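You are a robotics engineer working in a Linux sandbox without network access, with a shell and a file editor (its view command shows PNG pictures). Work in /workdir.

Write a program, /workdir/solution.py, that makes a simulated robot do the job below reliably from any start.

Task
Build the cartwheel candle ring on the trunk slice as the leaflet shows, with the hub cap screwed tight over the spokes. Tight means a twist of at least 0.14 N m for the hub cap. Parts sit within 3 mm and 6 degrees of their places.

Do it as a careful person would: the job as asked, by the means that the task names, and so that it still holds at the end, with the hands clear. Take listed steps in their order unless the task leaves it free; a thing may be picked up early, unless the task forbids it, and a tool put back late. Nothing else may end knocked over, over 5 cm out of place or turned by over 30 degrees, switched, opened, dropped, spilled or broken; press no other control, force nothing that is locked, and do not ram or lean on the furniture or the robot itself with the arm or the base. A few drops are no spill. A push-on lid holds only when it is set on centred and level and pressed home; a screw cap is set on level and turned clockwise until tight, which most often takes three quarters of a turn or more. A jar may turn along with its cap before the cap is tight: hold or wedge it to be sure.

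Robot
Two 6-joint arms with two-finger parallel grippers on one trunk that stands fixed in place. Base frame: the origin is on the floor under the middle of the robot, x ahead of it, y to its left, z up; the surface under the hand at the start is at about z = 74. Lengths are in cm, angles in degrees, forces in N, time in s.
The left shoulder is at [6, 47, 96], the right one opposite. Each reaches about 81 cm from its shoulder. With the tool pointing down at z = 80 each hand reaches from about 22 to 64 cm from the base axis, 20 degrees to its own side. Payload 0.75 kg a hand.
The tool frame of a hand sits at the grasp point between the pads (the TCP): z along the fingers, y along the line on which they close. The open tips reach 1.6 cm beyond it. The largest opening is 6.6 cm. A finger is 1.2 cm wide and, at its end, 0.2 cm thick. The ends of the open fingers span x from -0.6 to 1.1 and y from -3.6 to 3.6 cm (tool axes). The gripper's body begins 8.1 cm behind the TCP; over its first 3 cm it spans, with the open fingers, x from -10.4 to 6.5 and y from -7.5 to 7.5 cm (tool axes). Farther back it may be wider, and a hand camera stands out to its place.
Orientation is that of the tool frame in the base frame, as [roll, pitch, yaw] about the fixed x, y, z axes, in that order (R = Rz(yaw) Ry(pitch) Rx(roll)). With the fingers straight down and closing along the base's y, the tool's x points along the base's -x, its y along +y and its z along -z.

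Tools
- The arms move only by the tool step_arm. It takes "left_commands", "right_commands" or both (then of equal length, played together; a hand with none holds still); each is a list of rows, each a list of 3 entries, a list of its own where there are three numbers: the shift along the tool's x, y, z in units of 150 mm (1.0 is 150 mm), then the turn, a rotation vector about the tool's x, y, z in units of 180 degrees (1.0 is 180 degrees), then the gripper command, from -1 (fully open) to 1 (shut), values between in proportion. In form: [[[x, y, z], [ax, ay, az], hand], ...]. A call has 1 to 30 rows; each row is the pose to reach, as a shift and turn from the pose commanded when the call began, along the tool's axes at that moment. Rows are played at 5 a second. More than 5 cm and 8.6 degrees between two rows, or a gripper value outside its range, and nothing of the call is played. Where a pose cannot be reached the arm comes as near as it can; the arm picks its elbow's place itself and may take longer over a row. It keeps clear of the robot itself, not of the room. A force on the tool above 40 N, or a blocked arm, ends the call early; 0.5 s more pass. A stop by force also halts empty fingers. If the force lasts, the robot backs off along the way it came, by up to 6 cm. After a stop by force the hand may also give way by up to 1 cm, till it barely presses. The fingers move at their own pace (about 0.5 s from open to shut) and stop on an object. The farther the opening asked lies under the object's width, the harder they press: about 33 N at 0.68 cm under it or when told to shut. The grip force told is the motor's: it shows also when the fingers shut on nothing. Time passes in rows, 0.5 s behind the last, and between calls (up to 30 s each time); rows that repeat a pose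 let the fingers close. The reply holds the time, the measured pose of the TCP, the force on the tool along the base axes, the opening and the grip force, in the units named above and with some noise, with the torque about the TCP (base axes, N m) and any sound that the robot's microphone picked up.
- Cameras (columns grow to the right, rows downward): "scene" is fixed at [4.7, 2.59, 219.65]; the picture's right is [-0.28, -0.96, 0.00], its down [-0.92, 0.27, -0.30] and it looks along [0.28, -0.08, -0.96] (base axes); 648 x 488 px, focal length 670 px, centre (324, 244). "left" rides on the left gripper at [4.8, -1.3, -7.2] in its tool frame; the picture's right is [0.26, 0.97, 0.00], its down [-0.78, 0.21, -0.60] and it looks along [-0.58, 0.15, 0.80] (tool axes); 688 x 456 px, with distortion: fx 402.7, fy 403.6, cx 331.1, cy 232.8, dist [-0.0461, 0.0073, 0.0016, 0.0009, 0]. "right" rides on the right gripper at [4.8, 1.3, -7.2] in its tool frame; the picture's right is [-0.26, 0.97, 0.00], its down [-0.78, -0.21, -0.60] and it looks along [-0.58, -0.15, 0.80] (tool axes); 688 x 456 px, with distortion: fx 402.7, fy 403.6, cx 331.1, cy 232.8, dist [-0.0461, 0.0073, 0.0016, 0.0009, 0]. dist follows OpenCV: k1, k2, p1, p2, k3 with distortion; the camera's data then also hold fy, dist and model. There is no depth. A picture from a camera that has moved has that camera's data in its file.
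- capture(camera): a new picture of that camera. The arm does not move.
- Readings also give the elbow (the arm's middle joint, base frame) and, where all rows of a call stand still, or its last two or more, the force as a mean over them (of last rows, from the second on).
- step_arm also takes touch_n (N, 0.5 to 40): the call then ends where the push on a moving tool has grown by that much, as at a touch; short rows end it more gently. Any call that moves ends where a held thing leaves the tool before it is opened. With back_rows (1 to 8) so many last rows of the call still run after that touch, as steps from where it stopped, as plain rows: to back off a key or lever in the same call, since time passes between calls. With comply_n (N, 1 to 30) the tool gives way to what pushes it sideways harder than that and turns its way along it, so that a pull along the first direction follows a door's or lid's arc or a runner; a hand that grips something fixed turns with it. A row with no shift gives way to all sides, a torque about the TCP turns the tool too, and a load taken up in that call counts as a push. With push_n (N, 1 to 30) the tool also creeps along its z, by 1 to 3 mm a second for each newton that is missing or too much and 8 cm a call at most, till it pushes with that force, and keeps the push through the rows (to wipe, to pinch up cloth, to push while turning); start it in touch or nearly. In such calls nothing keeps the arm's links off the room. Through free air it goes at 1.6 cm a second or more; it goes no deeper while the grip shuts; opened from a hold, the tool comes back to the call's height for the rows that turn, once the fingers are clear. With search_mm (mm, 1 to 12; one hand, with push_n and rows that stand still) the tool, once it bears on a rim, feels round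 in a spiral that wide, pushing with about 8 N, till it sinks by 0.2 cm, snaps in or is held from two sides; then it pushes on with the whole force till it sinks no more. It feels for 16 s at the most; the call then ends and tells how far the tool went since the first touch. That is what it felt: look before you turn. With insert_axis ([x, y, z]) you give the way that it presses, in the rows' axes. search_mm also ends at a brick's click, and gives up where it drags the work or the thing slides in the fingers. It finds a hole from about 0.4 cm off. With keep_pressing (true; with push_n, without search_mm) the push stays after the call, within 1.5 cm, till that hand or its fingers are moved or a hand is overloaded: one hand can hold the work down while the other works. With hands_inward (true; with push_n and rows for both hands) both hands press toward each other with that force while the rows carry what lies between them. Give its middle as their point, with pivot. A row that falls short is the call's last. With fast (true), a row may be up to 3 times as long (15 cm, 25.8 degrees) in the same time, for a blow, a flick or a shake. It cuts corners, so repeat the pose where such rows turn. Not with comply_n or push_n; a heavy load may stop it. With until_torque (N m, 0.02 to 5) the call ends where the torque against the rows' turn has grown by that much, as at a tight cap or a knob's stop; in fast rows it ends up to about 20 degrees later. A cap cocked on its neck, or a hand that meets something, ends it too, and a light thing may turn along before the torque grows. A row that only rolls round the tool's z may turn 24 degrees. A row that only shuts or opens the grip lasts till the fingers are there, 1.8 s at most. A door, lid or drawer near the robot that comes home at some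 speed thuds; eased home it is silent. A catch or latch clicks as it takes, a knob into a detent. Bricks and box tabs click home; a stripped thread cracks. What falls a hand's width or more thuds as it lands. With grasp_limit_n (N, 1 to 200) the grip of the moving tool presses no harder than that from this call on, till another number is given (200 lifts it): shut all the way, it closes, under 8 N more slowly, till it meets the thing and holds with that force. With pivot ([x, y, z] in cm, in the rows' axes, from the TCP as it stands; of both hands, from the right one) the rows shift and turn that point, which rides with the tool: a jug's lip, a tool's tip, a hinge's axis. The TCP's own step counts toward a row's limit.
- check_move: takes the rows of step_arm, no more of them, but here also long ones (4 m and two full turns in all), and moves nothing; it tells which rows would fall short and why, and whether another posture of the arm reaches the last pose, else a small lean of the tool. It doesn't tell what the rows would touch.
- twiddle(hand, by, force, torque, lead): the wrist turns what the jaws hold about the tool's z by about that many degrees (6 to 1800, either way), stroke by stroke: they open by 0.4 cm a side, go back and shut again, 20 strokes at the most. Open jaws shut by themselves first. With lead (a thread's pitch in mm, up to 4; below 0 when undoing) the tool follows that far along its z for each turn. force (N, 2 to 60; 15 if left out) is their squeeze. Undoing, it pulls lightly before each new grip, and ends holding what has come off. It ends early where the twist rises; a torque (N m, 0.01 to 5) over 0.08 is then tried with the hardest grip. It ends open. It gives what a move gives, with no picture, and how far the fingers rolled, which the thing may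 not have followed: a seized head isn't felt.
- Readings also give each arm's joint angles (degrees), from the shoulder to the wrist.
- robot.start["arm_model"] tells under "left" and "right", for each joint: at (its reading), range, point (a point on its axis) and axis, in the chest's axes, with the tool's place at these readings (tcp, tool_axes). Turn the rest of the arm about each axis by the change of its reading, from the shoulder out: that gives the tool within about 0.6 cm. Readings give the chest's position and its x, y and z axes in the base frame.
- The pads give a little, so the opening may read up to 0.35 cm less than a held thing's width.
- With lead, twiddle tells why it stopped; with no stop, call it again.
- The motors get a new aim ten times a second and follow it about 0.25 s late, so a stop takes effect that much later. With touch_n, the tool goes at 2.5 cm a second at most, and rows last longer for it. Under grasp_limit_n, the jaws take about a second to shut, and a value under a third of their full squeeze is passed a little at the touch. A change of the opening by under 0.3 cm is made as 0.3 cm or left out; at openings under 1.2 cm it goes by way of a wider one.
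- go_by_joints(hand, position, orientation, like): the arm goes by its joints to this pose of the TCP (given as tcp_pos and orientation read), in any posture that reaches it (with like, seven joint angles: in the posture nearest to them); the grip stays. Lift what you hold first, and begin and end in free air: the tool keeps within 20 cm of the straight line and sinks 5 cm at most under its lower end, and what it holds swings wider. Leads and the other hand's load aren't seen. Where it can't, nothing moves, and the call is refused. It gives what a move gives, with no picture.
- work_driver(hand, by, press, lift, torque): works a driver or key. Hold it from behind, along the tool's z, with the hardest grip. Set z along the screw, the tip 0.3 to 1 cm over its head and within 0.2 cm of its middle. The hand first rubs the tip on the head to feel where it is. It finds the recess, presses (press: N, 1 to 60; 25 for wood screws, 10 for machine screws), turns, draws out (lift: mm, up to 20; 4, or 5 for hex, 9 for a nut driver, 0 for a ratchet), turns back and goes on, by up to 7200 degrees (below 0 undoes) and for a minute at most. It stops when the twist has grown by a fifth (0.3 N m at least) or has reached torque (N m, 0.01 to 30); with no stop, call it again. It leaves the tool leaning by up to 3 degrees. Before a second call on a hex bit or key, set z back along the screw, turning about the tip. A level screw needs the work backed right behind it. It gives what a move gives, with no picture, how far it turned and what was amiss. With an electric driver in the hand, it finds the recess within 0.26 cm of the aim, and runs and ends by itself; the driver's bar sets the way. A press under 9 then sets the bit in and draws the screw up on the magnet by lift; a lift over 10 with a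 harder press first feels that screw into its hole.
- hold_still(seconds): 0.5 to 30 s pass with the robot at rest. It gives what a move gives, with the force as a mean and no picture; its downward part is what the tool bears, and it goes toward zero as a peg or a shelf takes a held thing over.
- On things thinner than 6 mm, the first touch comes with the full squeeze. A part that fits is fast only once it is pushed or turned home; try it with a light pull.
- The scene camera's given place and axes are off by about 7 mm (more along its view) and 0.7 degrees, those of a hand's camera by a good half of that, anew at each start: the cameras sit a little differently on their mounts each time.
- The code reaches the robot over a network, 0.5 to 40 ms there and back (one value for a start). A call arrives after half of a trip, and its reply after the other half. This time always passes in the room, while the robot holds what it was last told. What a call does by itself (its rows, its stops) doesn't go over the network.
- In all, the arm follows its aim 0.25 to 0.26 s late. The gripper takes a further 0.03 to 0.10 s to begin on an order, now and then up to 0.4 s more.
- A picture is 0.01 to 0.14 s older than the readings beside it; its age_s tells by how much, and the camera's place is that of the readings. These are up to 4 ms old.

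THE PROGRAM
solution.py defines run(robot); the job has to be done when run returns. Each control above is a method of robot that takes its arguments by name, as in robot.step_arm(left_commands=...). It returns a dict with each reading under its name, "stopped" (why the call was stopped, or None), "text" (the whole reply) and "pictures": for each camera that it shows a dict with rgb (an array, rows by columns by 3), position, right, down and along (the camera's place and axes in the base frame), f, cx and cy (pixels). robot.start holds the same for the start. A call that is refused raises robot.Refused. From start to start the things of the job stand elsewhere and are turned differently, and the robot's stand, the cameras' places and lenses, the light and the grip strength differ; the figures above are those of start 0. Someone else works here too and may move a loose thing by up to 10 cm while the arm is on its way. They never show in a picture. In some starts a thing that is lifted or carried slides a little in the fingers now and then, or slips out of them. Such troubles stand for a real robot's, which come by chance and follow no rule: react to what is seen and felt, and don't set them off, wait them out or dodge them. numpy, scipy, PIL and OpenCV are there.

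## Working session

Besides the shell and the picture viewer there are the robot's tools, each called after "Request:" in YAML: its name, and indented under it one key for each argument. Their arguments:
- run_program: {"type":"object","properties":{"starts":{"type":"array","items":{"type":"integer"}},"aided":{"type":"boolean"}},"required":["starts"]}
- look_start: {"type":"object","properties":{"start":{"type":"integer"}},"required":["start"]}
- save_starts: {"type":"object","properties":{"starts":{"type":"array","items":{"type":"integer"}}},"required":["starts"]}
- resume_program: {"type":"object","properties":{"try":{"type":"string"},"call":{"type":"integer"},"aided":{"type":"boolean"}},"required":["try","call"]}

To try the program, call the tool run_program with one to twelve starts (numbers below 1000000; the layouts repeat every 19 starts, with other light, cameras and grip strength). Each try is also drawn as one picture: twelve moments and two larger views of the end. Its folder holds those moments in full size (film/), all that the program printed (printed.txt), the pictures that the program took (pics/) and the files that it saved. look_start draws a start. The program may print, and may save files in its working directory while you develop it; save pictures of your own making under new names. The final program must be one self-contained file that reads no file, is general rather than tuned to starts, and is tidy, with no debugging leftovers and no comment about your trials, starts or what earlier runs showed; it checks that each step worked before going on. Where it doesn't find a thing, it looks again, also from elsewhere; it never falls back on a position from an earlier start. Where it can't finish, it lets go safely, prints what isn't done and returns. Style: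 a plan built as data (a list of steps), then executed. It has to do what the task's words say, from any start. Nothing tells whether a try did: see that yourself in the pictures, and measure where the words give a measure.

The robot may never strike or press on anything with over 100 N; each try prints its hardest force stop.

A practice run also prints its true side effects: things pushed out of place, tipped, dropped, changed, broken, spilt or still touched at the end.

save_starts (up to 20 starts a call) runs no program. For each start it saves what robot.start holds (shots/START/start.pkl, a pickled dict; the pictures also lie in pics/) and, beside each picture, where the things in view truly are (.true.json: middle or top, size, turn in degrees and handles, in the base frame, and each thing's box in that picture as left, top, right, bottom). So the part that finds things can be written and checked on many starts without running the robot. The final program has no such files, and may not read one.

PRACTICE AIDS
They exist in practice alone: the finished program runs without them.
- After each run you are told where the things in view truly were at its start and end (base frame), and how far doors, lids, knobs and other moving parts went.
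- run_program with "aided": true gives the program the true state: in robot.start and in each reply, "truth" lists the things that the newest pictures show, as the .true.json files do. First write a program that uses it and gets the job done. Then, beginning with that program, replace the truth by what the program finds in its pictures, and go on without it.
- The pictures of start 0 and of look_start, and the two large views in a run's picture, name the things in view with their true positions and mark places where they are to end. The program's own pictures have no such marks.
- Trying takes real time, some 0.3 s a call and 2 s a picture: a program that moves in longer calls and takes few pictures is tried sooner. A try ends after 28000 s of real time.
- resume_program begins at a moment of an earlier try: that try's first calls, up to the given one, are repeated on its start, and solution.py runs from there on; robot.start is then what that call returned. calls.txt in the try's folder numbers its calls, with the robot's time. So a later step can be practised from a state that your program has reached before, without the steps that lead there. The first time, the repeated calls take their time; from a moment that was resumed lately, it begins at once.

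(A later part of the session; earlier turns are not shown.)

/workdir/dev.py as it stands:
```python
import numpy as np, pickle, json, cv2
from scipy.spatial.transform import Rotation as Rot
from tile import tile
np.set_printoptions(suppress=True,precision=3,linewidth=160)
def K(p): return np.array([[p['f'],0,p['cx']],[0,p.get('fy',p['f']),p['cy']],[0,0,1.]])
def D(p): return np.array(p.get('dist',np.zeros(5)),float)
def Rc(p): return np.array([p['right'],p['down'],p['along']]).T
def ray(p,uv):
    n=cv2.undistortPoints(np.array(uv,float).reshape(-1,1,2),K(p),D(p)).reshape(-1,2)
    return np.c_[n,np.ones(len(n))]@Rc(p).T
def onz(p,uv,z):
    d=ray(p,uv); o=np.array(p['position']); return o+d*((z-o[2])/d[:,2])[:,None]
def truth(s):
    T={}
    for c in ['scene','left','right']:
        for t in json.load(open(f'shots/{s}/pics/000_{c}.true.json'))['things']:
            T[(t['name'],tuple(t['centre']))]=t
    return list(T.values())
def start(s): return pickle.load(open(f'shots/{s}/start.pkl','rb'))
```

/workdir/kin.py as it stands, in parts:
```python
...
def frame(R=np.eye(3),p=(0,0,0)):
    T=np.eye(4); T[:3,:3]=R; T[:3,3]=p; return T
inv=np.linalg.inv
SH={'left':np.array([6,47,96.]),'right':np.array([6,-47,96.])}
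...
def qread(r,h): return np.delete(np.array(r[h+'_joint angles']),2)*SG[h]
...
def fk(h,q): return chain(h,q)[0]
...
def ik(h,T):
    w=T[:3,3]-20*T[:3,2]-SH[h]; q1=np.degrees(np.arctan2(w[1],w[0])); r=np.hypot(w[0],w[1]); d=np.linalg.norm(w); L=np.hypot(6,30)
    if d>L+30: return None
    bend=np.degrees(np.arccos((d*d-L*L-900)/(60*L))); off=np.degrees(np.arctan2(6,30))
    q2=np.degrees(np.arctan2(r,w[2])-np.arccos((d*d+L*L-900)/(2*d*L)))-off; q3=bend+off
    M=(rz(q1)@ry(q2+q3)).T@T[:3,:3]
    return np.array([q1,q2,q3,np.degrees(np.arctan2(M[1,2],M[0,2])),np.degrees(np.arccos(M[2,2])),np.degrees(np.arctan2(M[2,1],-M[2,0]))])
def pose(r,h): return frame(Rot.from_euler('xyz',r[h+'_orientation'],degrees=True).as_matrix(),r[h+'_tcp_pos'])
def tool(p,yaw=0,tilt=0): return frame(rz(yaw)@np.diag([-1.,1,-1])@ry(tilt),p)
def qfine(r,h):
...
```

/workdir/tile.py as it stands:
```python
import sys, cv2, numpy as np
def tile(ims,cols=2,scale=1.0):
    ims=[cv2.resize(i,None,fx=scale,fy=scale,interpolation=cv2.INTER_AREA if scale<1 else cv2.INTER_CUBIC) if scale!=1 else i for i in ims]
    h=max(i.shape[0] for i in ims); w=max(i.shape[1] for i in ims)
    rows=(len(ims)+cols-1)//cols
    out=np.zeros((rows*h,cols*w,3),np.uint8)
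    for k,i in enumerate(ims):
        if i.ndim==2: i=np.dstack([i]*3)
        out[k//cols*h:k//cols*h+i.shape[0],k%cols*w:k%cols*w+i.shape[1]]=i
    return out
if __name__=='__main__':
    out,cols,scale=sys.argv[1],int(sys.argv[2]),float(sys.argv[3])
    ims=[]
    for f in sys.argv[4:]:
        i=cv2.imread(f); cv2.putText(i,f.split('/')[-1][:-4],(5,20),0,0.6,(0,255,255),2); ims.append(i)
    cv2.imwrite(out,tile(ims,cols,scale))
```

```bash
cd /workdir; python3 -c "
from dev import *; from kin import *
np.set_printoptions(precision=2)
L=pickle.load(open('runs/003_start0/log.pkl','rb'))
q0=L[0][2]
for tag,h,q,r in L:
    qf=qfine(r,h)
    if tag in('stair','hold','abs'): print(tag,'%.1f'%(q-q0)[0],qf-q0)
    else: print(tag,qf-q,np.round(q),(pose(r,h)-fk(h,q))[:3,3],r[h+'_contact_force'],r[h+'_gripper_width'])
print((fk(h,qf)-pose(r,h))[:3,3],qf-qread(r,h))
"; cd runs/003_start0/pics;  python3 /workdir/tile.py /workdir/tmp/a.png 2 0.8 $(ls *.png | grep -v 000_)
```

```text
abs 0.0 [ 0.17  0.28  0.89  0.04  0.37 -0.15]
stair 0.3 [0.19 0.56 0.7  0.12 0.18 0.26]
stair 0.6 [0.54 0.69 0.49 0.3  0.27 0.36]
stair 0.9 [0.74 1.09 0.18 0.8  0.55 0.9 ]
stair 1.2 [ 1.17  1.56 -0.36  1.09  1.3   1.26]
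stair 1.5 [ 1.44  1.62 -0.39  1.3   1.31  1.47]
stair 1.8 [ 1.82  1.76 -0.4   1.51  1.3   1.68]
stair 2.1 [ 1.9   2.29 -1.    2.04  1.7   1.68]
stair 2.4 [ 2.26  2.7  -1.47  2.22  2.39  1.96]
stair 2.7 [ 2.66  2.82 -1.56  2.38  2.42  2.76]
stair 3.0 [ 2.76  3.22 -1.92  2.98  2.7   2.86]
stair 2.7 [ 2.76  3.24 -1.98  2.98  2.71  2.86]
stair 2.4 [ 2.51  3.21 -1.92  2.61  2.27  2.66]
stair 2.1 [ 2.08  3.21 -1.9   2.61  2.23  2.25]
stair 1.8 [ 2.04  3.22 -1.9   1.79  2.11  1.78]
stair 1.5 [ 1.54  3.17 -1.78  1.67  1.98  1.55]
stair 1.2 [ 1.2   3.17 -1.4   1.5   1.6   1.28]
stair 0.9 [ 0.95  2.97 -1.08  1.2   1.2   1.07]
stair 0.6 [ 0.65  2.64 -0.79  0.98  0.87  0.35]
stair 0.3 [ 0.56  2.56 -0.74  0.32  0.86  0.36]
stair 0.0 [ 0.3   2.29 -0.54  0.09  0.56  0.09]
stair -0.3 [-0.02  1.59  0.2  -0.11  0.06 -0.17]
stair -0.6 [-0.37  1.22  0.73 -0.31 -0.49 -0.44]
stair -0.9 [-0.7   1.2   0.72 -0.9  -0.49 -0.54]
stair -1.2 [-1.03  0.97  0.83 -1.08 -0.7  -0.73]
stair -1.5 [-1.4   0.61  1.16 -1.3  -1.11 -1.54]
stair -1.8 [-1.55  0.41  1.22 -1.72 -1.09 -1.72]
stair -2.1 [-1.91 -0.13  1.84 -1.89 -1.59 -2.03]
stair -2.4 [-2.32 -0.43  2.2  -2.19 -2.08 -2.34]
stair -2.7 [-2.61 -0.5   2.23 -2.4  -2.09 -2.55]
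stair -3.0 [-3.02 -0.87  2.64 -2.67 -2.61 -2.86]
stair -2.7 [-2.83 -0.95  2.94 -2.89 -2.8  -2.64]
stair -2.4 [-2.77 -0.95  2.94 -2.58 -2.72 -2.61]
stair -2.1 [-2.25 -0.98  2.92 -2.51 -2.24 -2.15]
stair -1.8 [-2.04 -0.98  2.76 -1.9  -2.09 -2.03]
stair -1.5 [-1.6  -0.94  2.26 -1.69 -1.6  -1.74]
stair -1.2 [-1.27 -0.84  2.05 -1.42 -1.51 -1.45]
stair -0.9 [-1.13 -0.5   1.78 -0.86 -1.22 -0.94]
stair -0.6 [-0.69 -0.04  1.12 -0.81 -0.71 -0.54]
stair -0.3 [-0.54  0.15  1.04 -0.23 -0.42 -0.43]
stair 0.0 [-0.17  0.22  1.   -0.18 -0.41 -0.21]
hold 0.0 [-0.14  0.24  0.92 -0.18 -0.4  -0.13]
hold 0.0 [-0.12  0.46  0.68 -0.18 -0.01 -0.13]
hold 0.0 [-0.14  0.48  0.61 -0.2  -0.02 -0.13]
far+ [-1.5  -0.56  1.81 -0.38 -0.71 -2.48] [54. 43. 52.  3. 93. 54.] [ 0.94 -1.21 -0.37] [-12.6, -15.4, -2.1] 6.6
dn [-1.44  1.97  0.48  0.17  0.17 -2.  ] [51. 40. 49.  0. 90. 51.] [ 0.8  -1.06 -2.09] [3.0, 2.9, -3.3] 6.6
far- [-1.6   1.31  1.42  0.7  -0.1  -1.9 ] [48. 37. 46. -3. 87. 48.] [ 0.7  -1.17 -2.08] [1.1, 1.7, -4.1] 6.6
up [-1.63 -0.75  1.99  0.01 -1.33 -2.38] [51. 40. 49.  0. 90. 51.] [ 1.02 -1.16 -0.33] [4.2, 3.2, 3.7] 6.6
far+ [ -7.97  -8.9    9.95   8.62 -12.7   86.28] [ 59.  51.  41. -11. 104. -63.] [ 4.26 -1.62  2.47] [-12.2, -14.0, -2.5] 6.6
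dn [-4.98 -5.9  12.95 11.62 -9.7  89.28] [ 56.  48.  38. -14. 101. -66.] [ 0.03 -1.19 -1.69] [-8.0, -10.6, -2.9] 6.6
far- [-1.97 -2.9  15.94 14.61 -6.73 92.29] [ 53.  45.  35. -17.  98. -69.] [-4.   -0.1  -6.31] [-8.3, -9.7, -1.5] 6.6
up [ -6.06  10.29 -11.12  19.31  -4.03  86.63] [ 56.  48.  38. -14. 101. -66.] [ 1.84  3.54 -5.09] [-16.8, -18.4, -2.4] 6.6
far+ [ 43.76  38.67 -55.88  -4.34  -2.13  -1.55] [ 12.  -6. 136.  14.  63.  66.] [ 6.31 35.21 -1.37] [9.9, 14.2, -3.2] 6.6
dn [ 45.4   38.43 -52.7   -2.68  -5.25  -0.94] [  9.  -9. 133.  11.  60.  63.] [ 5.43 37.78 -0.19] [9.4, 11.4, -1.6] 6.6
far- [ 46.99  38.05 -49.44  -1.7   -8.32  -0.13] [  6. -12. 130.   8.  57.  60.] [ 4.87 40.18  0.92] [10.1, 13.4, -0.7] 6.6
up [ 45.46  36.69 -52.16  -2.91  -6.35  -1.35] [  9.  -9. 133.  11.  60.  63.] [ 5.62 37.96  1.22] [1.1, 2.1, 4.8] 6.6
far+ [  2.08 -15.33  16.51   8.47  -7.15  47.68] [52. 44. 64. -1. 62. 14.] [-5.78 -0.37  6.05] [-6.6, -8.5, 0.7] 6.6
dn [  1.92 -18.27  24.06   1.78  -5.01  51.67] [49. 41. 61. -4. 59. 11.] [-7.07 -4.71  3.55] [8.7, 9.9, -1.8] 6.6
far- [  1.68 -22.74  31.34  -4.94  -0.98  55.95] [46. 38. 58. -7. 56.  8.] [-8.78 -9.07  2.01] [10.5, 11.6, -0.1] 6.6
up [  2.15 -19.79  24.86   1.48  -4.82  52.38] [49. 41. 61. -4. 59. 11.] [-7.43 -4.96  4.42] [-7.2, -9.0, -1.6] 6.6
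far+ [ 12.83 -33.96  47.14  28.21 -24.22  42.99] [31. 28. 79.  3. 82. 21.] [-21.89   3.63   2.24] [6.7, 7.4, -2.3] 6.6
dn [ 11.33 -39.55  51.81  20.38 -17.17  49.75] [28. 25. 76.  0. 79. 18.] [-24.27   0.22   0.77] [6.4, 6.6, -0.7] 6.6
far- [ 10.97 -44.73  55.55  13.01  -9.08  55.26] [25. 22. 73. -3. 76. 15.] [-26.94  -2.51  -1.12] [4.1, 4.7, -0.2] 6.6
up [ 12.12 -40.08  52.56  20.09 -17.7   50.68] [28. 25. 76.  0. 79. 18.] [-24.68   0.24   0.59] [-4.4, -2.7, -1.0] 6.6
 [  0.14 -25.73  38.4   18.31 -20.45  40.24] [48. 49. 47.  0. 84. 48.] [-9.44 -1.83  4.58] [-8.3, -9.6, -2.1] 6.6
drag [  2.22 -22.75  33.61  19.37 -19.41  39.72] [48. 52. 53.  0. 75. 48.] [-9.7   0.36  5.28] [0.9, 2.3, 4.7] 6.6
drag [  2.21 -22.7   33.64  19.47 -19.4   39.73] [48. 52. 53.  0. 75. 48.] [-9.74  0.35  5.23] [1.1, 1.6, 3.7] 0.0
drag [  2.62 -20.58  29.52  19.28 -17.26  40.31] [49. 50. 57.  0. 73. 49.] [-9.5   0.93  5.22] [-5.3, -7.6, -0.1] 0.0
drag [  2.98 -18.65  25.07  18.86 -15.08  41.05] [49. 48. 61.  0. 71. 49.] [-9.04  1.7   5.55] [-7.5, -9.3, -0.7] 0.0
drag [  3.49 -16.92  21.08  18.37 -13.03  41.99] [50. 46. 64.  0. 69. 50.] [-8.78  2.44  5.85] [-5.2, -8.4, -1.4] 0.0
drag [  3.75 -15.26  16.99  18.   -11.18  42.52] [51. 45. 67.  0. 68. 51.] [-8.25  3.28  6.27] [-6.7, -10.6, -1.1] 0.0
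drag [  2.85 -13.73  13.99  17.99  -9.74  41.87] [52. 43. 70.  0. 67. 52.] [-7.14  3.35  6.34] [-7.1, -9.7, -1.2] 0.0
drag [  2.   -12.3   10.93  17.89  -8.31  41.03] [53. 42. 73.  0. 65. 53.] [-6.    3.55  6.5 ] [-7.3, -11.4, -0.2] 0.0
drag [  0.93 -10.95   8.33  17.89  -7.08  39.96] [55. 41. 75.  0. 64. 55.] [-4.8   3.56  6.51] [-7.1, -11.0, -0.5] 0.0
drag [-0.19 -9.67  5.93 17.89 -5.96 38.84] [56. 39. 78.  0. 63. 56.] [-3.59  3.57  6.51] [-6.5, -10.0, -0.3] 0.0
 [-0.18 -9.68  5.91 17.67 -5.87 38.92] [56. 39. 78.  0. 63. 56.] [-3.57  3.52  6.5 ] [-0.2, -0.3, -0.9] 6.57
 [ -4.47 -12.92  14.58  16.41  -9.1   40.23] [54. 33. 62.  0. 85. 54.] [-2.87 -1.11  4.33] [1.5, 3.5, -5.2] 6.57
[ 0.02  0.02 -0.  ] [ 0.03 -0.08  0.07  0.01  0.07  0.03]
```

View /workdir/tmp/a.png

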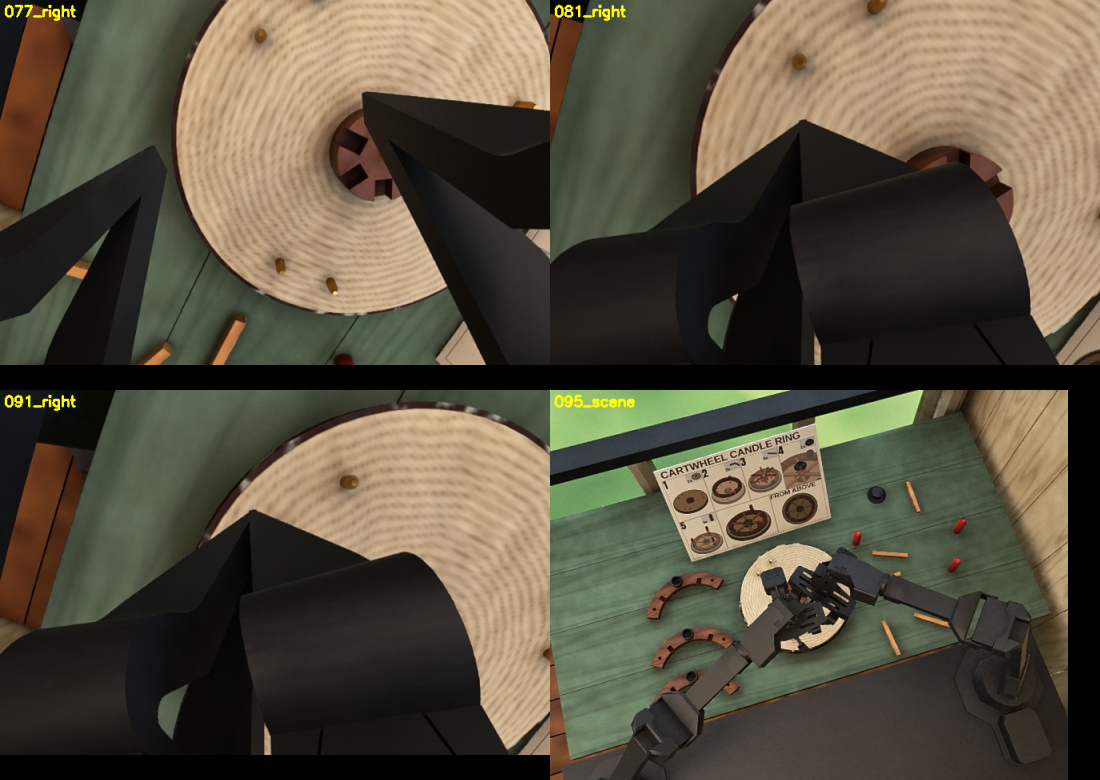

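```bash
cd /workdir; cat kin.py > solution.py; cat >> solution.py <<'EOF'
import pickle
LOG=[]
def run(robot):
    st={'r':robot.start}
    def rows_to(h,Ts,g):
        out=[]
        for T in Ts:
            D=inv(st[h][1])@T
            out.append([list(D[:3,3]/15),list(Rot.from_matrix(D[:3,:3]).as_rotvec()/np.pi),g])
        return out
    def goq(h,q,g=-1,tag='',hold=0,**kw):
        q0=st[h][0]; n=1
        while True:
            Ts=[fk(h,q0+(q-q0)*k/n) for k in range(n+1)]
            if all(np.linalg.norm((inv(a)@b)[:3,3])<3.5 and Rot.from_matrix((inv(a)@b)[:3,:3]).magnitude()<0.14 for a,b in zip(Ts,Ts[1:])): break
            n+=1
        Ts=Ts[1:]+[Ts[-1]]*hold
        while Ts:
            part,Ts=Ts[:30],Ts[30:]
            r=robot.step_arm(**{h+'_commands':rows_to(h,part,g)},**kw); st['r']=r; st[h]=(q,part[-1])
        LOG.append((tag,h,q,r))
        if np.abs(qread(r,h)-q).max()>3.5: print('OFF',tag,h,np.round(q),np.round(qread(r,h)-q,1),r['stopped'],r['text'][:200])
        return r
    def absolute(h,T):
        r=robot.go_by_joints(hand=h,position=list(T[:3,3]),orientation=list(Rot.from_matrix(T[:3,:3]).as_euler('xyz',degrees=True)))
        st['r']=r; st[h]=(ik(h,T),T); LOG.append(('abs',h,st[h][0],r))
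    def cap(h,tag):
        r=robot.capture(camera=h); LOG.append(('pic',h,tag,r['pictures'][h],st['r'],r.get('truth')))
    c=np.array([t for t in robot.start['truth'] if t['name']=='trunk slice'][0]['centre'][:2])
    absolute('left',tool([32,42,104],0)); absolute('right',tool([32,-42,104],0))
    rng=np.random.default_rng(1)
    for h in ['left','right']:
        n=0; az=np.degrees(np.arctan2(*(c-SH[h][:2])[::-1]))
        goq(h,ik(h,tool([*(c*.7+.3*SH[h][:2]),100],az)))
        while n<22:
            yaw=az+rng.uniform(-160,160); z=rng.uniform(86,104)
            p=c+rng.uniform(-9,9,2)-(z-80)*.25*np.array([np.cos(np.radians(yaw)),np.sin(np.radians(yaw))])
            T=tool([*p,z],yaw,rng.uniform(-15,25)); q=ik(h,T)
            if q is None or q[1]>66 or q[2]<30 or q[4]>120 or abs(q[5])>168 or p[0]>c[0]+5: continue
            u=inv(T)@[*c,78,1]; u=u[:3]-[4.8,0,-7.2]
            a=np.degrees(np.arctan2(-u[0],u[2]))
            if not 10<a<36 or abs(u[1]/u[2])>.3: continue
            goq(h,q,hold=2,tag='view'); cap(h,'view'); n+=1
        goq(h,ik(h,tool([*(c+(SH[h][:2]-c)*.12),86],az)),hold=2)
        for g in [-1,-.5,0,.3,.63,1,-1]:
            goq(h,st[h][0],g=g,hold=4); cap(h,'finger')
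        if h=='left':
            goq(h,ik(h,tool([*(c*.7+.3*SH[h][:2]),100],az)))
            goq(h,ik(h,tool([32,42,104],0)))
    h='right'
    if np.linalg.norm(c-SH[h][:2])<58:
        for z in [88,84,82]:
            q=ik(h,tool([*c,z],0)); goq(h,q-[0,1.8,0.3,0,0,0],hold=2,tag='drag')
        goq(h,st[h][0],g=1,hold=3,tag='drag'); cap(h,'drag')
        for k in range(1,9):
            goq(h,ik(h,tool([c[0]-k*1.2,c[1],82],0))-[0,1.8,0.3,0,0,0],g=1,hold=2,tag='drag')
        cap(h,'drag')
        goq(h,st[h][0],g=-1,hold=3)
        goq(h,ik(h,tool([c[0]-9,c[1],95],0)),hold=2)
    pickle.dump(LOG,open('log.pkl','wb'))
EOF
```

```text
(no output)
```

Request:
run_program:
  starts: [0,2,7]
  aided: true

```text
start 0: the program ran to its end; ended at 200 s after 140 calls; force stops 0; side effects: none; picture: runs/004_start0/film.png
truly, at the start (base frame, cm): trunk slice middle [44.0, -5.4, 77.5], turned 1.0 degrees; rim piece middle [28.2, 26.9, 76.0], turned -4.0 degrees; red candle middle [50.1, -55.9, 77.6], turned -132.0 degrees; rim piece middle [39.5, 25.2, 76.0], turned 0.0 degrees; red candle middle [39.6, -50.1, 77.6], turned -131.0 degrees; rim piece middle [54.8, 24.3, 76.0], turned 11.0 degrees; red candle middle [55.0, -26.7, 77.6], turned -114.0 degrees; wheel spoke middle [25.6, -27.0, 74.6], turned -175.0 degrees; wheel spoke middle [42.2, -30.7, 74.6], turned 91.0 degrees; wheel spoke middle [35.1, -36.8, 74.6], turned -110.0 degrees; wheel spoke middle [48.6, -34.7, 74.6], turned -112.0 degrees; wheel spoke middle [27.2, -39.5, 74.6], turned 55.0 degrees; wheel spoke middle [63.7, -47.2, 74.6], turned -1.0 degrees; hub cap middle [67.6, -37.3, 75.3], turned 157.0 degrees
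truly, at the end (base frame, cm): trunk slice middle [44.0, -5.4, 77.5], turned 1.0 degrees; rim piece middle [28.2, 26.9, 76.0], turned -4.0 degrees; red candle middle [50.1, -55.9, 77.6], turned -132.0 degrees; rim piece middle [39.5, 25.2, 76.0], turned 0.0 degrees; red candle middle [39.6, -50.1, 77.6], turned -131.0 degrees; rim piece middle [54.8, 24.3, 76.0], turned 11.0 degrees; red candle middle [55.0, -26.7, 77.6], turned -114.0 degrees; wheel spoke middle [25.6, -27.0, 74.6], turned -175.0 degrees; wheel spoke middle [42.2, -30.7, 74.6], turned 91.0 degrees; wheel spoke middle [35.1, -36.8, 74.6], turned -110.0 degrees; wheel spoke middle [48.6, -34.7, 74.6], turned -112.0 degrees; wheel spoke middle [27.2, -39.5, 74.6], turned 55.0 degrees; wheel spoke middle [63.7, -47.2, 74.6], turned -1.0 degrees; hub cap middle [67.6, -37.3, 75.3], turned 157.0 degrees; leaflet middle [73.2, -0.8, 87.3], turned -88.0 degrees

start 2: the program ran to its end; ended at 174 s after 124 calls; force stops 0; side effects: none; picture: runs/004_start2/film.png
truly, at the start (base frame, cm): trunk slice middle [38.0, 6.3, 77.5], turned 178.0 degrees; rim piece middle [27.4, 41.2, 76.0], turned -176.0 degrees; red candle middle [26.6, -20.2, 77.6], turned 134.0 degrees; rim piece middle [38.5, 39.5, 76.0], turned -3.0 degrees; red candle middle [51.0, -33.3, 77.6], turned -99.0 degrees; rim piece middle [53.8, 36.2, 76.0], turned -19.0 degrees; red candle middle [34.1, -28.7, 77.6], turned 142.0 degrees; wheel spoke middle [39.5, -13.8, 74.6], turned 9.0 degrees; wheel spoke middle [40.6, -36.2, 74.6], turned -168.0 degrees; wheel spoke middle [52.3, -14.7, 74.6], turned 151.0 degrees; wheel spoke middle [62.8, -37.7, 74.6], turned -122.0 degrees; wheel spoke middle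 [41.1, -23.7, 74.6], turned -16.0 degrees; wheel spoke middle [54.3, -28.4, 74.6], turned 168.0 degrees; hub cap middle [27.5, -46.0, 75.3], turned 6.0 degrees; leaflet middle [74.6, 10.3, 87.3], turned -87.0 degrees
truly, at the end (base frame, cm): trunk slice middle [38.0, 6.3, 77.5], turned 178.0 degrees; rim piece middle [27.4, 41.2, 76.0], turned -176.0 degrees; red candle middle [26.6, -20.2, 77.6], turned 134.0 degrees; rim piece middle [38.5, 39.5, 76.0], turned -3.0 degrees; red candle middle [51.0, -33.3, 77.6], turned -99.0 degrees; rim piece middle [53.8, 36.2, 76.0], turned -19.0 degrees; red candle middle [34.1, -28.7, 77.6], turned 142.0 degrees; wheel spoke middle [39.5, -13.8, 74.6], turned 9.0 degrees; wheel spoke middle [40.6, -36.2, 74.6], turned -168.0 degrees; wheel spoke middle [52.3, -14.7, 74.6], turned 151.0 degrees; wheel spoke middle [62.8, -37.7, 74.6], turned -122.0 degrees; wheel spoke middle [41.1, -23.7, 74.6], turned -16.0 degrees; wheel spoke middle [54.3, -28.4, 74.6], turned 168.0 degrees; hub cap middle [27.5, -46.0, 75.3], turned 6.0 degrees; leaflet middle [74.6, 10.3, 87.3], turned -87.0 degrees

start 7: the program ran to its end; ended at 203 s after 143 calls; force stops 0; side effects: none; picture: runs/004_start7/film.png
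truly, at the start (base frame, cm): trunk slice middle [41.9, -6.7, 77.5], turned -16.0 degrees; rim piece middle [27.5, 29.3, 76.0], turned 1.0 degrees; red candle middle [26.5, -29.1, 77.6], turned -23.0 degrees; rim piece middle [39.1, 28.0, 76.0], turned -8.0 degrees; red candle middle [58.6, -29.2, 77.6], turned 7.0 degrees; rim piece middle [57.3, 28.7, 76.0], turned -25.0 degrees; red candle middle [23.8, -34.2, 77.6], turned 172.0 degrees; wheel spoke middle [28.6, -47.4, 74.6], turned -98.0 degrees; wheel spoke middle [39.6, -29.8, 74.6], turned -178.0 degrees; wheel spoke middle [32.5, -41.9, 74.6], turned -86.0 degrees; wheel spoke middle [44.0, -47.9, 74.6], turned -2.0 degrees; wheel spoke middle [48.6, -37.0, 74.6], turned -43.0 degrees; wheel spoke middle [67.6, -33.8, 74.6], turned 16.0 degrees; hub cap middle [67.8, -44.1, 75.3], turned -136.0 degrees; leaflet middle [75.5, -8.3, 87.3], turned -92.0 degrees
truly, at the end (base frame, cm): trunk slice middle [41.9, -6.7, 77.5], turned -16.0 degrees; rim piece middle [27.5, 29.3, 76.0], turned 1.0 degrees; red candle middle [26.5, -29.1, 77.6], turned -23.0 degrees; rim piece middle [39.1, 28.0, 76.0], turned -8.0 degrees; red candle middle [58.6, -29.2, 77.6], turned 7.0 degrees; rim piece middle [57.3, 28.7, 76.0], turned -25.0 degrees; red candle middle [23.8, -34.2, 77.6], turned 172.0 degrees; wheel spoke middle [28.6, -47.4, 74.6], turned -98.0 degrees; wheel spoke middle [39.6, -29.8, 74.6], turned -178.0 degrees; wheel spoke middle [32.5, -41.9, 74.6], turned -86.0 degrees; wheel spoke middle [44.0, -47.9, 74.6], turned -2.0 degrees; wheel spoke middle [48.6, -37.0, 74.6], turned -43.0 degrees; wheel spoke middle [67.6, -33.8, 74.6], turned 16.0 degrees; hub cap middle [67.8, -44.1, 75.3], turned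 -136.0 degrees; leaflet middle [75.5, -8.3, 87.3], turned -92.0 degrees
```

```bash
cd /workdir; cat runs/004_start*/printed.txt | cut -c1-200; python3 -c "
from dev import *; from kin import *
np.set_printoptions(precision=2)
ims=[]
for s in (0,7):
  L=pickle.load(open(f'runs/004_start{s}/log.pkl','rb'))
  for e in L:
    if e[0]=='drag':
        tag,h,q,r=e; print(tag,qfine(r,h)-q,pose(r,h)[:3,3],r[h+'_contact_force'],r[h+'_gripper_width'])
    if e[0]=='pic' and e[2]=='drag': ims.append(e[3]['rgb'][:,:,::-1])
cv2.imwrite('tmp/a.png',tile(ims,2,.7))
"
```

```text
drag [ 0.13  0.55  0.86 -0.02 -0.2  -0.29] [43.91 -5.33 88.96] [-14.1, -15.6, -1.9] 6.59
drag [ 0.13  0.32  0.02 -0.03  0.37 -0.08] [44.09 -5.13 85.63] [3.3, 1.9, 4.6] 6.59
drag [ 0.11  0.21  0.41 -0.03  0.11 -0.09] [44.11 -5.14 83.51] [2.5, 2.9, 3.7] 6.59
drag [ 0.1   0.53  0.5   0.01  0.02 -0.1 ] [44.05 -5.2  83.16] [1.0, 2.1, 3.0] 0.0
drag [-0.59  1.42 -0.06 -0.1  -0.13 -0.39] [43.45 -5.58 82.55] [15.1, 14.6, 2.4] 0.0
drag [ 0.13  1.98  0.45 -0.12 -0.02 -0.24] [41.45 -5.45 81.77] [14.2, 17.1, -3.7] 0.0
drag [ 0.02  2.26  0.02 -0.11  0.12 -0.22] [40.4  -5.44 81.72] [13.3, 16.0, -4.4] 0.0
drag [ 0.06  2.24  0.03 -0.12  0.07 -0.2 ] [39.18 -5.38 81.73] [12.8, 16.3, -2.9] 0.0
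drag [-0.03  2.01  0.19 -0.12  0.08 -0.32] [38.03 -5.48 81.86] [12.0, 14.6, -3.6] 0.0
drag [-0.02  2.02  0.26 -0.13  0.06 -0.28] [36.8  -5.49 81.83] [11.0, 14.8, -3.8] 0.0
drag [-0.08  2.16 -0.33 -0.09  0.44 -0.23] [35.74 -5.37 81.99] [7.5, 9.5, -4.2] 0.0
drag [ 0.02  2.31 -0.44 -0.1   0.65 -0.07] [34.45 -5.35 81.91] [10.1, 13.9, -3.6] 0.0
drag [-0.03  0.39  0.7  -0.    0.08 -0.18] [41.89 -6.74 89.12] [-10.6, -12.0, -1.7] 6.6
drag [-0.04  0.71 -0.44 -0.03  0.56 -0.12] [42.18 -6.45 85.4 ] [1.9, 2.5, 3.4] 6.6
drag [-0.03  0.5  -0.16 -0.03  0.38 -0.08] [42.2  -6.43 83.45] [0.7, 1.6, 3.6] 6.6
drag [-0.04  0.63  0.28  0.16 -0.09 -0.1 ] [42.09 -6.47 83.14] [0.6, 0.6, 1.7] 0.0
drag [-0.15  2.04  0.26  0.17 -0.12 -0.45] [40.75 -6.77 81.82] [11.4, 14.2, -3.3] 0.0
drag [-0.18  2.06  0.23  0.17 -0.08 -0.46] [39.57 -6.79 81.82] [10.6, 14.7, -5.1] 0.0
drag [-0.08  2.1   0.02  0.09  0.05 -0.37] [38.37 -6.69 81.87] [10.4, 12.3, -4.4] 0.0
drag [-0.12  2.11  0.04  0.1  -0.01 -0.42] [37.2  -6.69 81.85] [9.4, 12.6, -4.3] 0.0
drag [-0.17  2.1  -0.04  0.1   0.28 -0.32] [36.   -6.77 81.9 ] [9.4, 11.8, -4.4] 0.0
drag [-0.04  2.02  0.06  0.09  0.15 -0.22] [34.72 -6.68 81.92] [9.0, 11.9, -3.6] 0.0
drag [-0.07  2.12 -0.05  0.13  0.11 -0.27] [33.55 -6.64 81.89] [8.7, 13.5, -4.5] 0.0
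drag [-0.12  1.96 -0.06  0.08  0.31 -0.27] [32.4  -6.7  82.05] [8.2, 12.1, -4.4] 0.0
```

View /workdir/tmp/a.png

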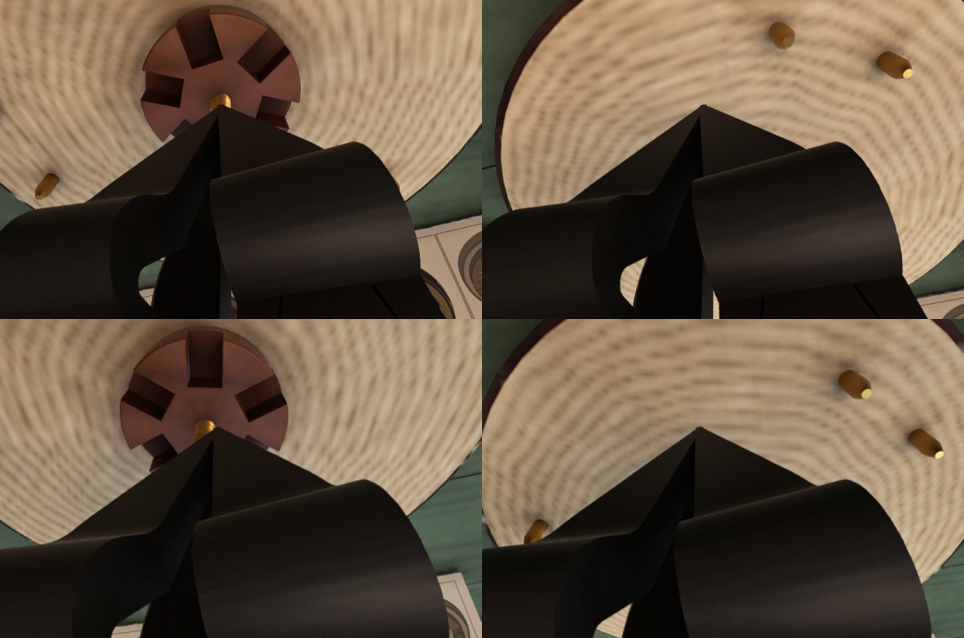

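```bash
cd /workdir; python3 -c "
from dev import *; from kin import *
ims=[]
for s in (0,2,7):
  L=pickle.load(open(f'runs/004_start{s}/log.pkl','rb'))
  P=[e for e in L if e[0]=='pic' and e[2]=='view']
  for i in (1,5,9,24,28,33): ims.append(P[i][3]['rgb'][:,:,::-1])
cv2.imwrite('tmp/a.png',tile(ims,3,.55))
"
```

```text
(no output)
```

View /workdir/tmp/a.png

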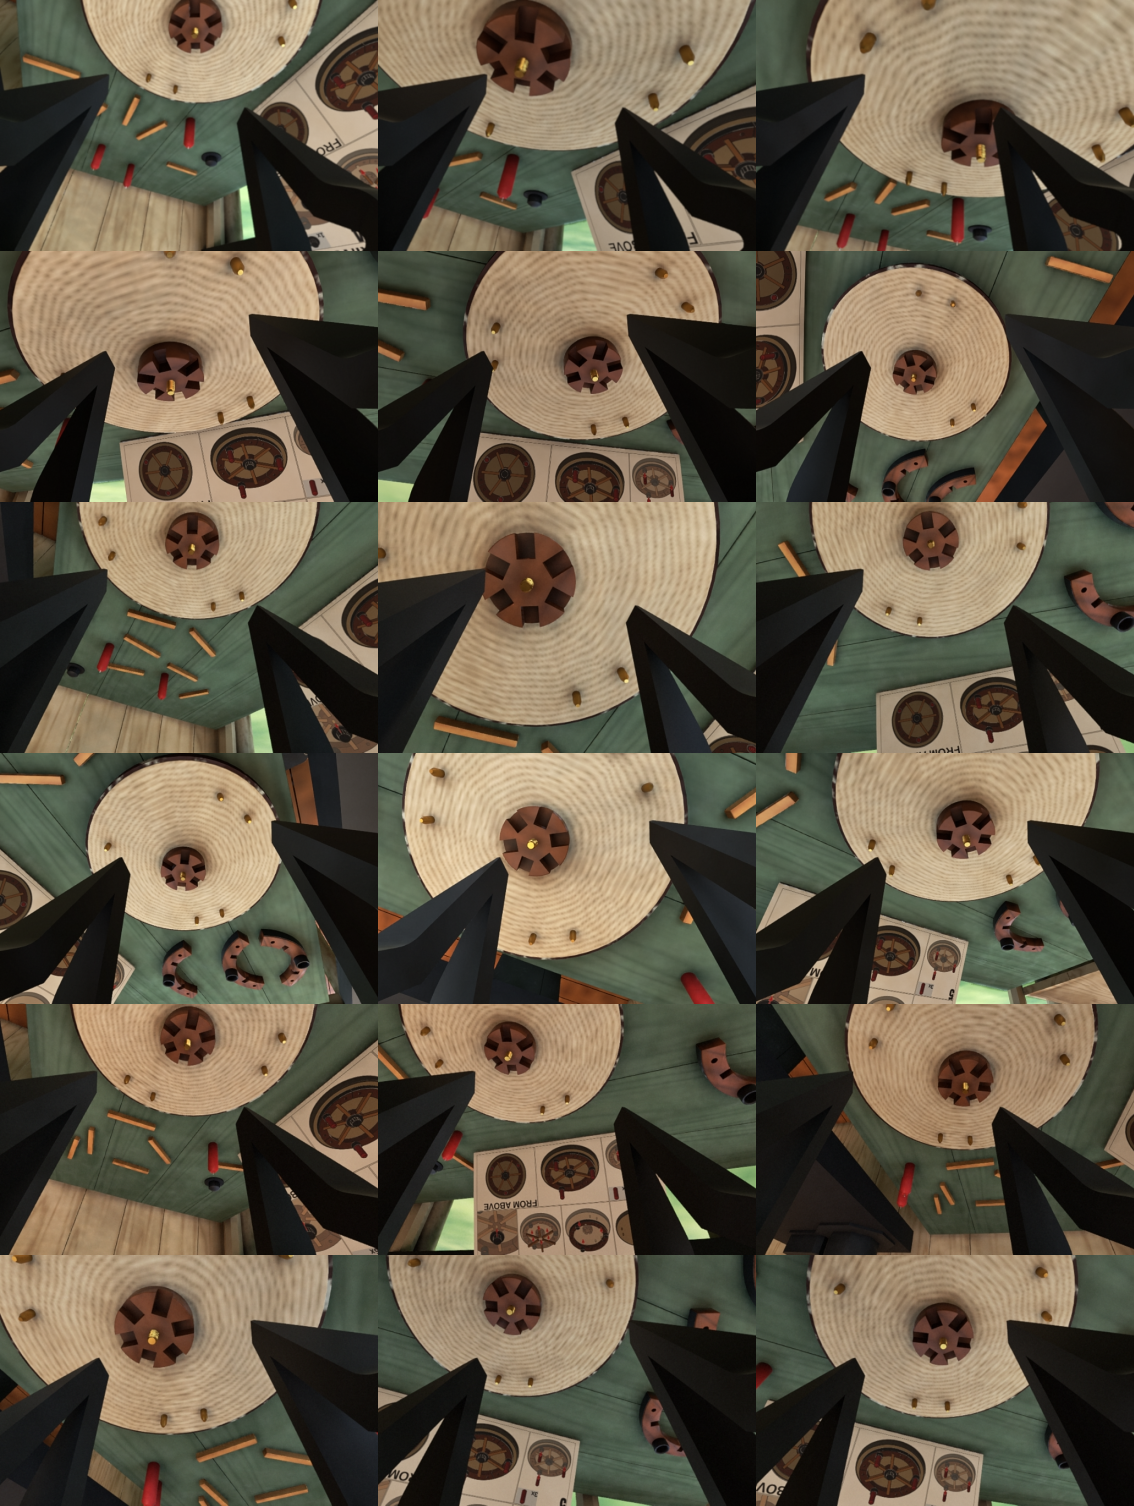

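```bash
cd /workdir; python3 -c "
from dev import *; from kin import *
L=pickle.load(open(f'runs/004_start0/log.pkl','rb'))
P=[e for e in L if e[0]=='pic' and e[2]=='finger']
ims=[]
for e in P[7:13]:
    im=(255*(e[3]['rgb'][:,:,::-1]/255.)**.6).astype(np.uint8).copy(); cv2.putText(im,str(e[4][e[1]+'_gripper_width']),(5,20),0,.7,(0,0,255),2); ims.append(im)
cv2.imwrite('tmp/a.png',tile(ims,2,1))
P=[e for e in L if e[0]=='pic' and e[2]=='drag']
a=P[0][3]['rgb'][:220,180:450,::-1]; b=P[1][3]['rgb'][0:140,380:650,::-1]
cv2.imwrite('tmp/b.png',(255*(tile([a,b],2,2.5)/255.)**.6).astype(np.uint8))
"
```

```text
(no output)
```

View /workdir/tmp/a.png

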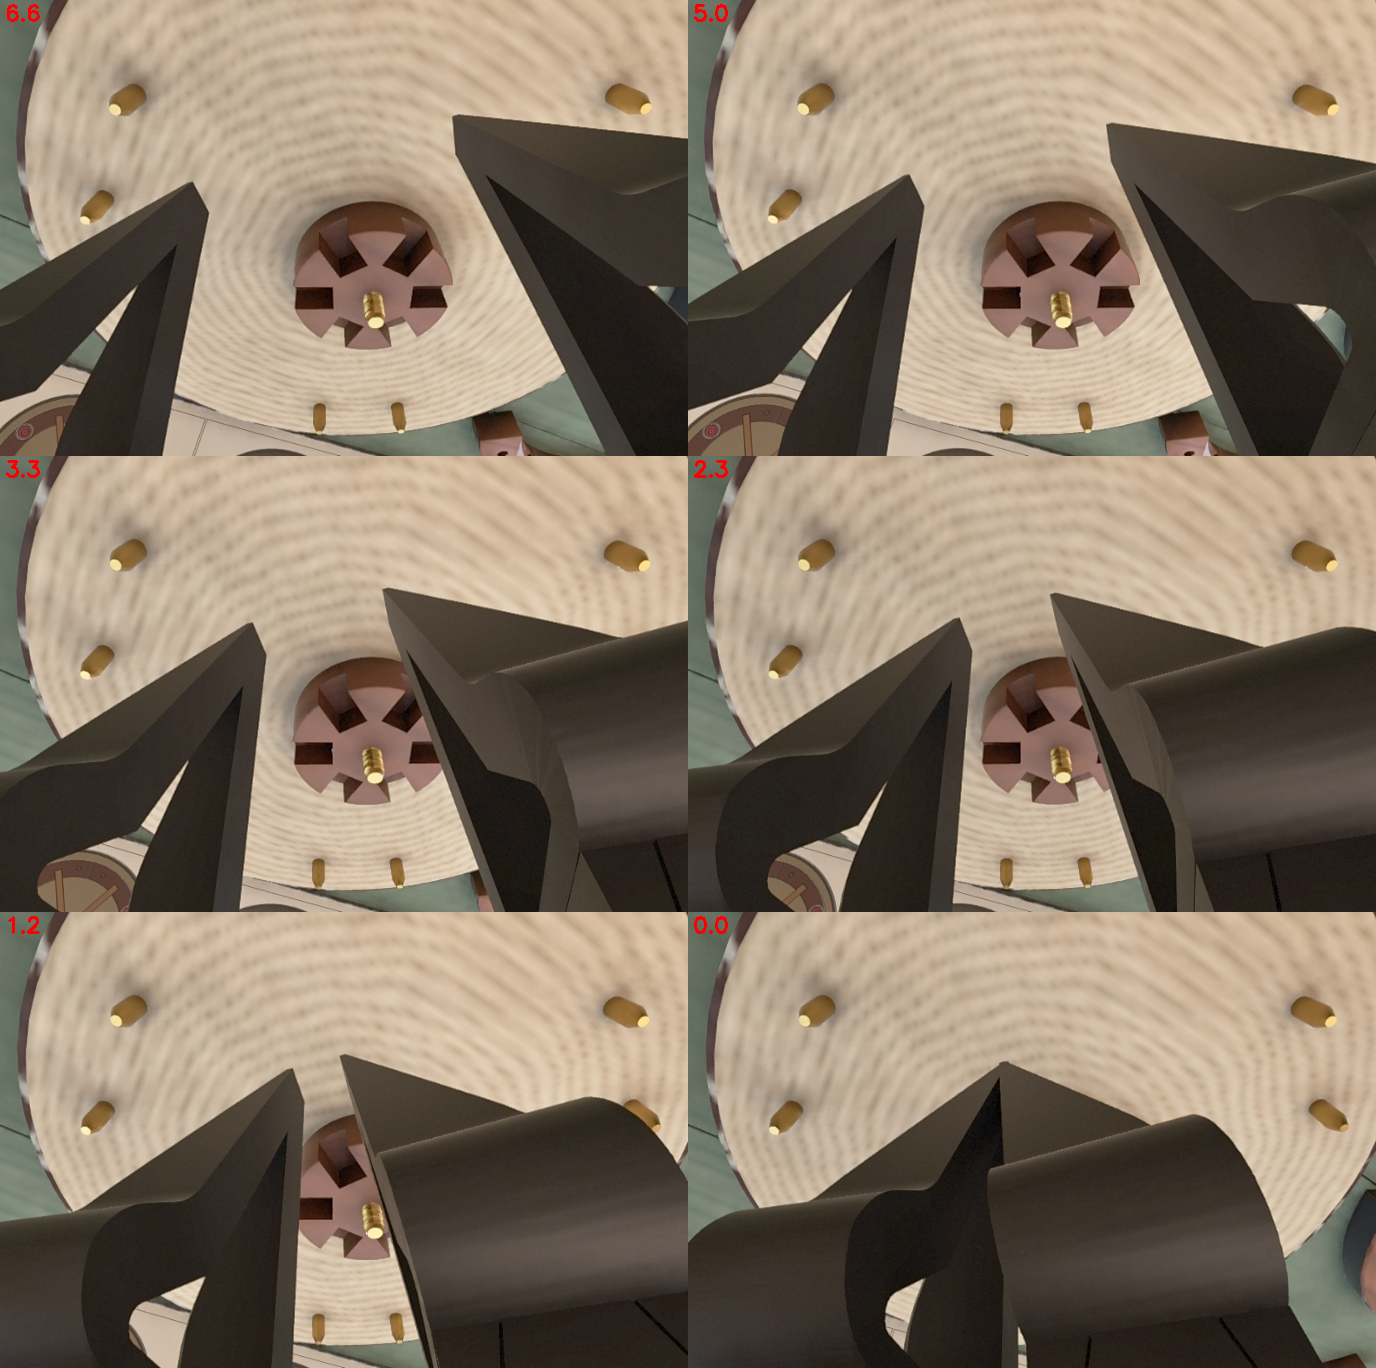

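View /workdir/tmp/b.png

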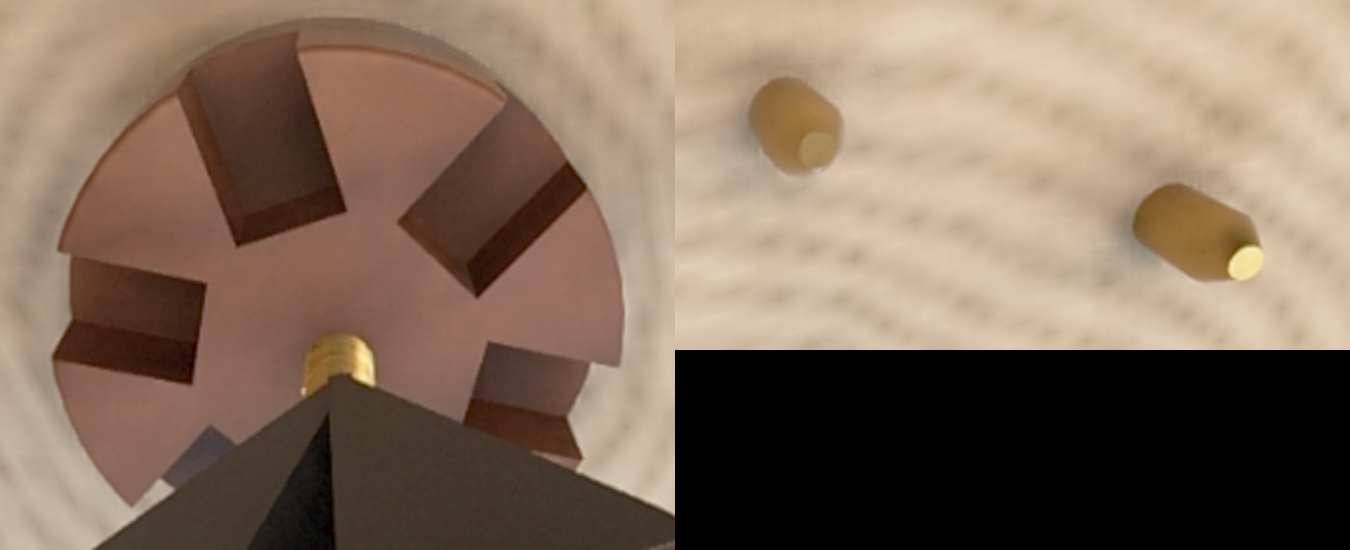

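```bash
cd /workdir
python3 -c "
from dev import *; from kin import *
L=pickle.load(open(f'runs/004_start0/log.pkl','rb'))
P=[e for e in L if e[0]=='pic' and e[2]=='finger'][7:13]
p=P[0][3]; T=pose(P[0][4],'right'); C=inv(T)@frame(Rc(p),p['position']); print(C)
W=[6.6,5.0,3.3,2.3,1.2,0]
def tri(side,obs):
    A=[];b=[]
    for w,uv in obs:
        d=(ray(p,[uv])@T[:3,:3])[0]; d/=np.linalg.norm(d); o=C[:3,3]-[0,side*w/2,0]; M=np.eye(3)-np.outer(d,d); A.append(M); b.append(M@o)
    x=np.linalg.lstsq(np.vstack(A),np.hstack(b),rcond=None); return x[0],np.sqrt(x[1])
print('tip near -',tri(-1,[(6.6,(193,182)),(5,(221,175)),(3.3,(252,167)),(2.3,(271,162)),(1.2,(292,157))]))
print('tip far -',tri(-1,[(6.6,(209,212)),(5,(236,205)),(3.3,(266,197)),(2.3,(284,193)),(1.2,(304,188))]))
print('tip near +',tri(1,[(6.6,(453,116)),(5,(419,124)),(3.3,(383,133)),(2.3,(363,138)),(1.2,(340,143))]))
print('tip far +',tri(1,[(6.6,(455,154)),(5,(423,161)),(3.3,(388,169))]))
print('cyl in +',tri(1,[(3.3,(490,218)),(2.3,(438,228)),(1.2,(380,240)),(0,(303,256))]))
print('cyl out +',tri(1,[(2.3,(660,171)),(1.2,(592,185)),(0,(508,203))]))
print('hole +',tri(1,[(6.6,(648,285)),(5,(565,299)),(3.3,(486,315)),(2.3,(442,322))]))
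print('hole -',tri(-1,[(6.6,(37,390)),(5,(81,386)),(3.3,(138,374)),(2.3,(170,367))]))
print('apex -',tri(-1,[(6.6,(177,244)),(5,(208,237)),(3.3,(243,229)),(2.3,(264,225)),(1.2,(288,219))]))
"
```

```text
[[-0.257 -0.776 -0.576  4.914]
 [ 0.966 -0.206 -0.154  1.325]
 [ 0.001 -0.596  0.803 -7.251]
 [ 0.     0.     0.     1.   ]]
tip near - (array([ 0.894, -0.153,  1.829]), array([0.013]))
tip far - (array([-0.013, -0.111,  1.776]), array([0.035]))
tip near + (array([ 0.948, -0.107,  1.807]), array([0.017]))
tip far + (array([ 0.028, -0.162,  1.695]), array([0.018]))
cyl in + (array([ 2.722,  0.521, -4.459]), array([0.088]))
cyl out + (array([ 2.924,  2.249, -4.58 ]), array([0.032]))
hole + (array([ 1.287,  0.46 , -4.282]), array([0.035]))
hole - (array([ 1.094, -0.708, -4.15 ]), array([0.056]))
apex - (array([ 0.322, -0.281, -0.017]), array([0.018]))
```

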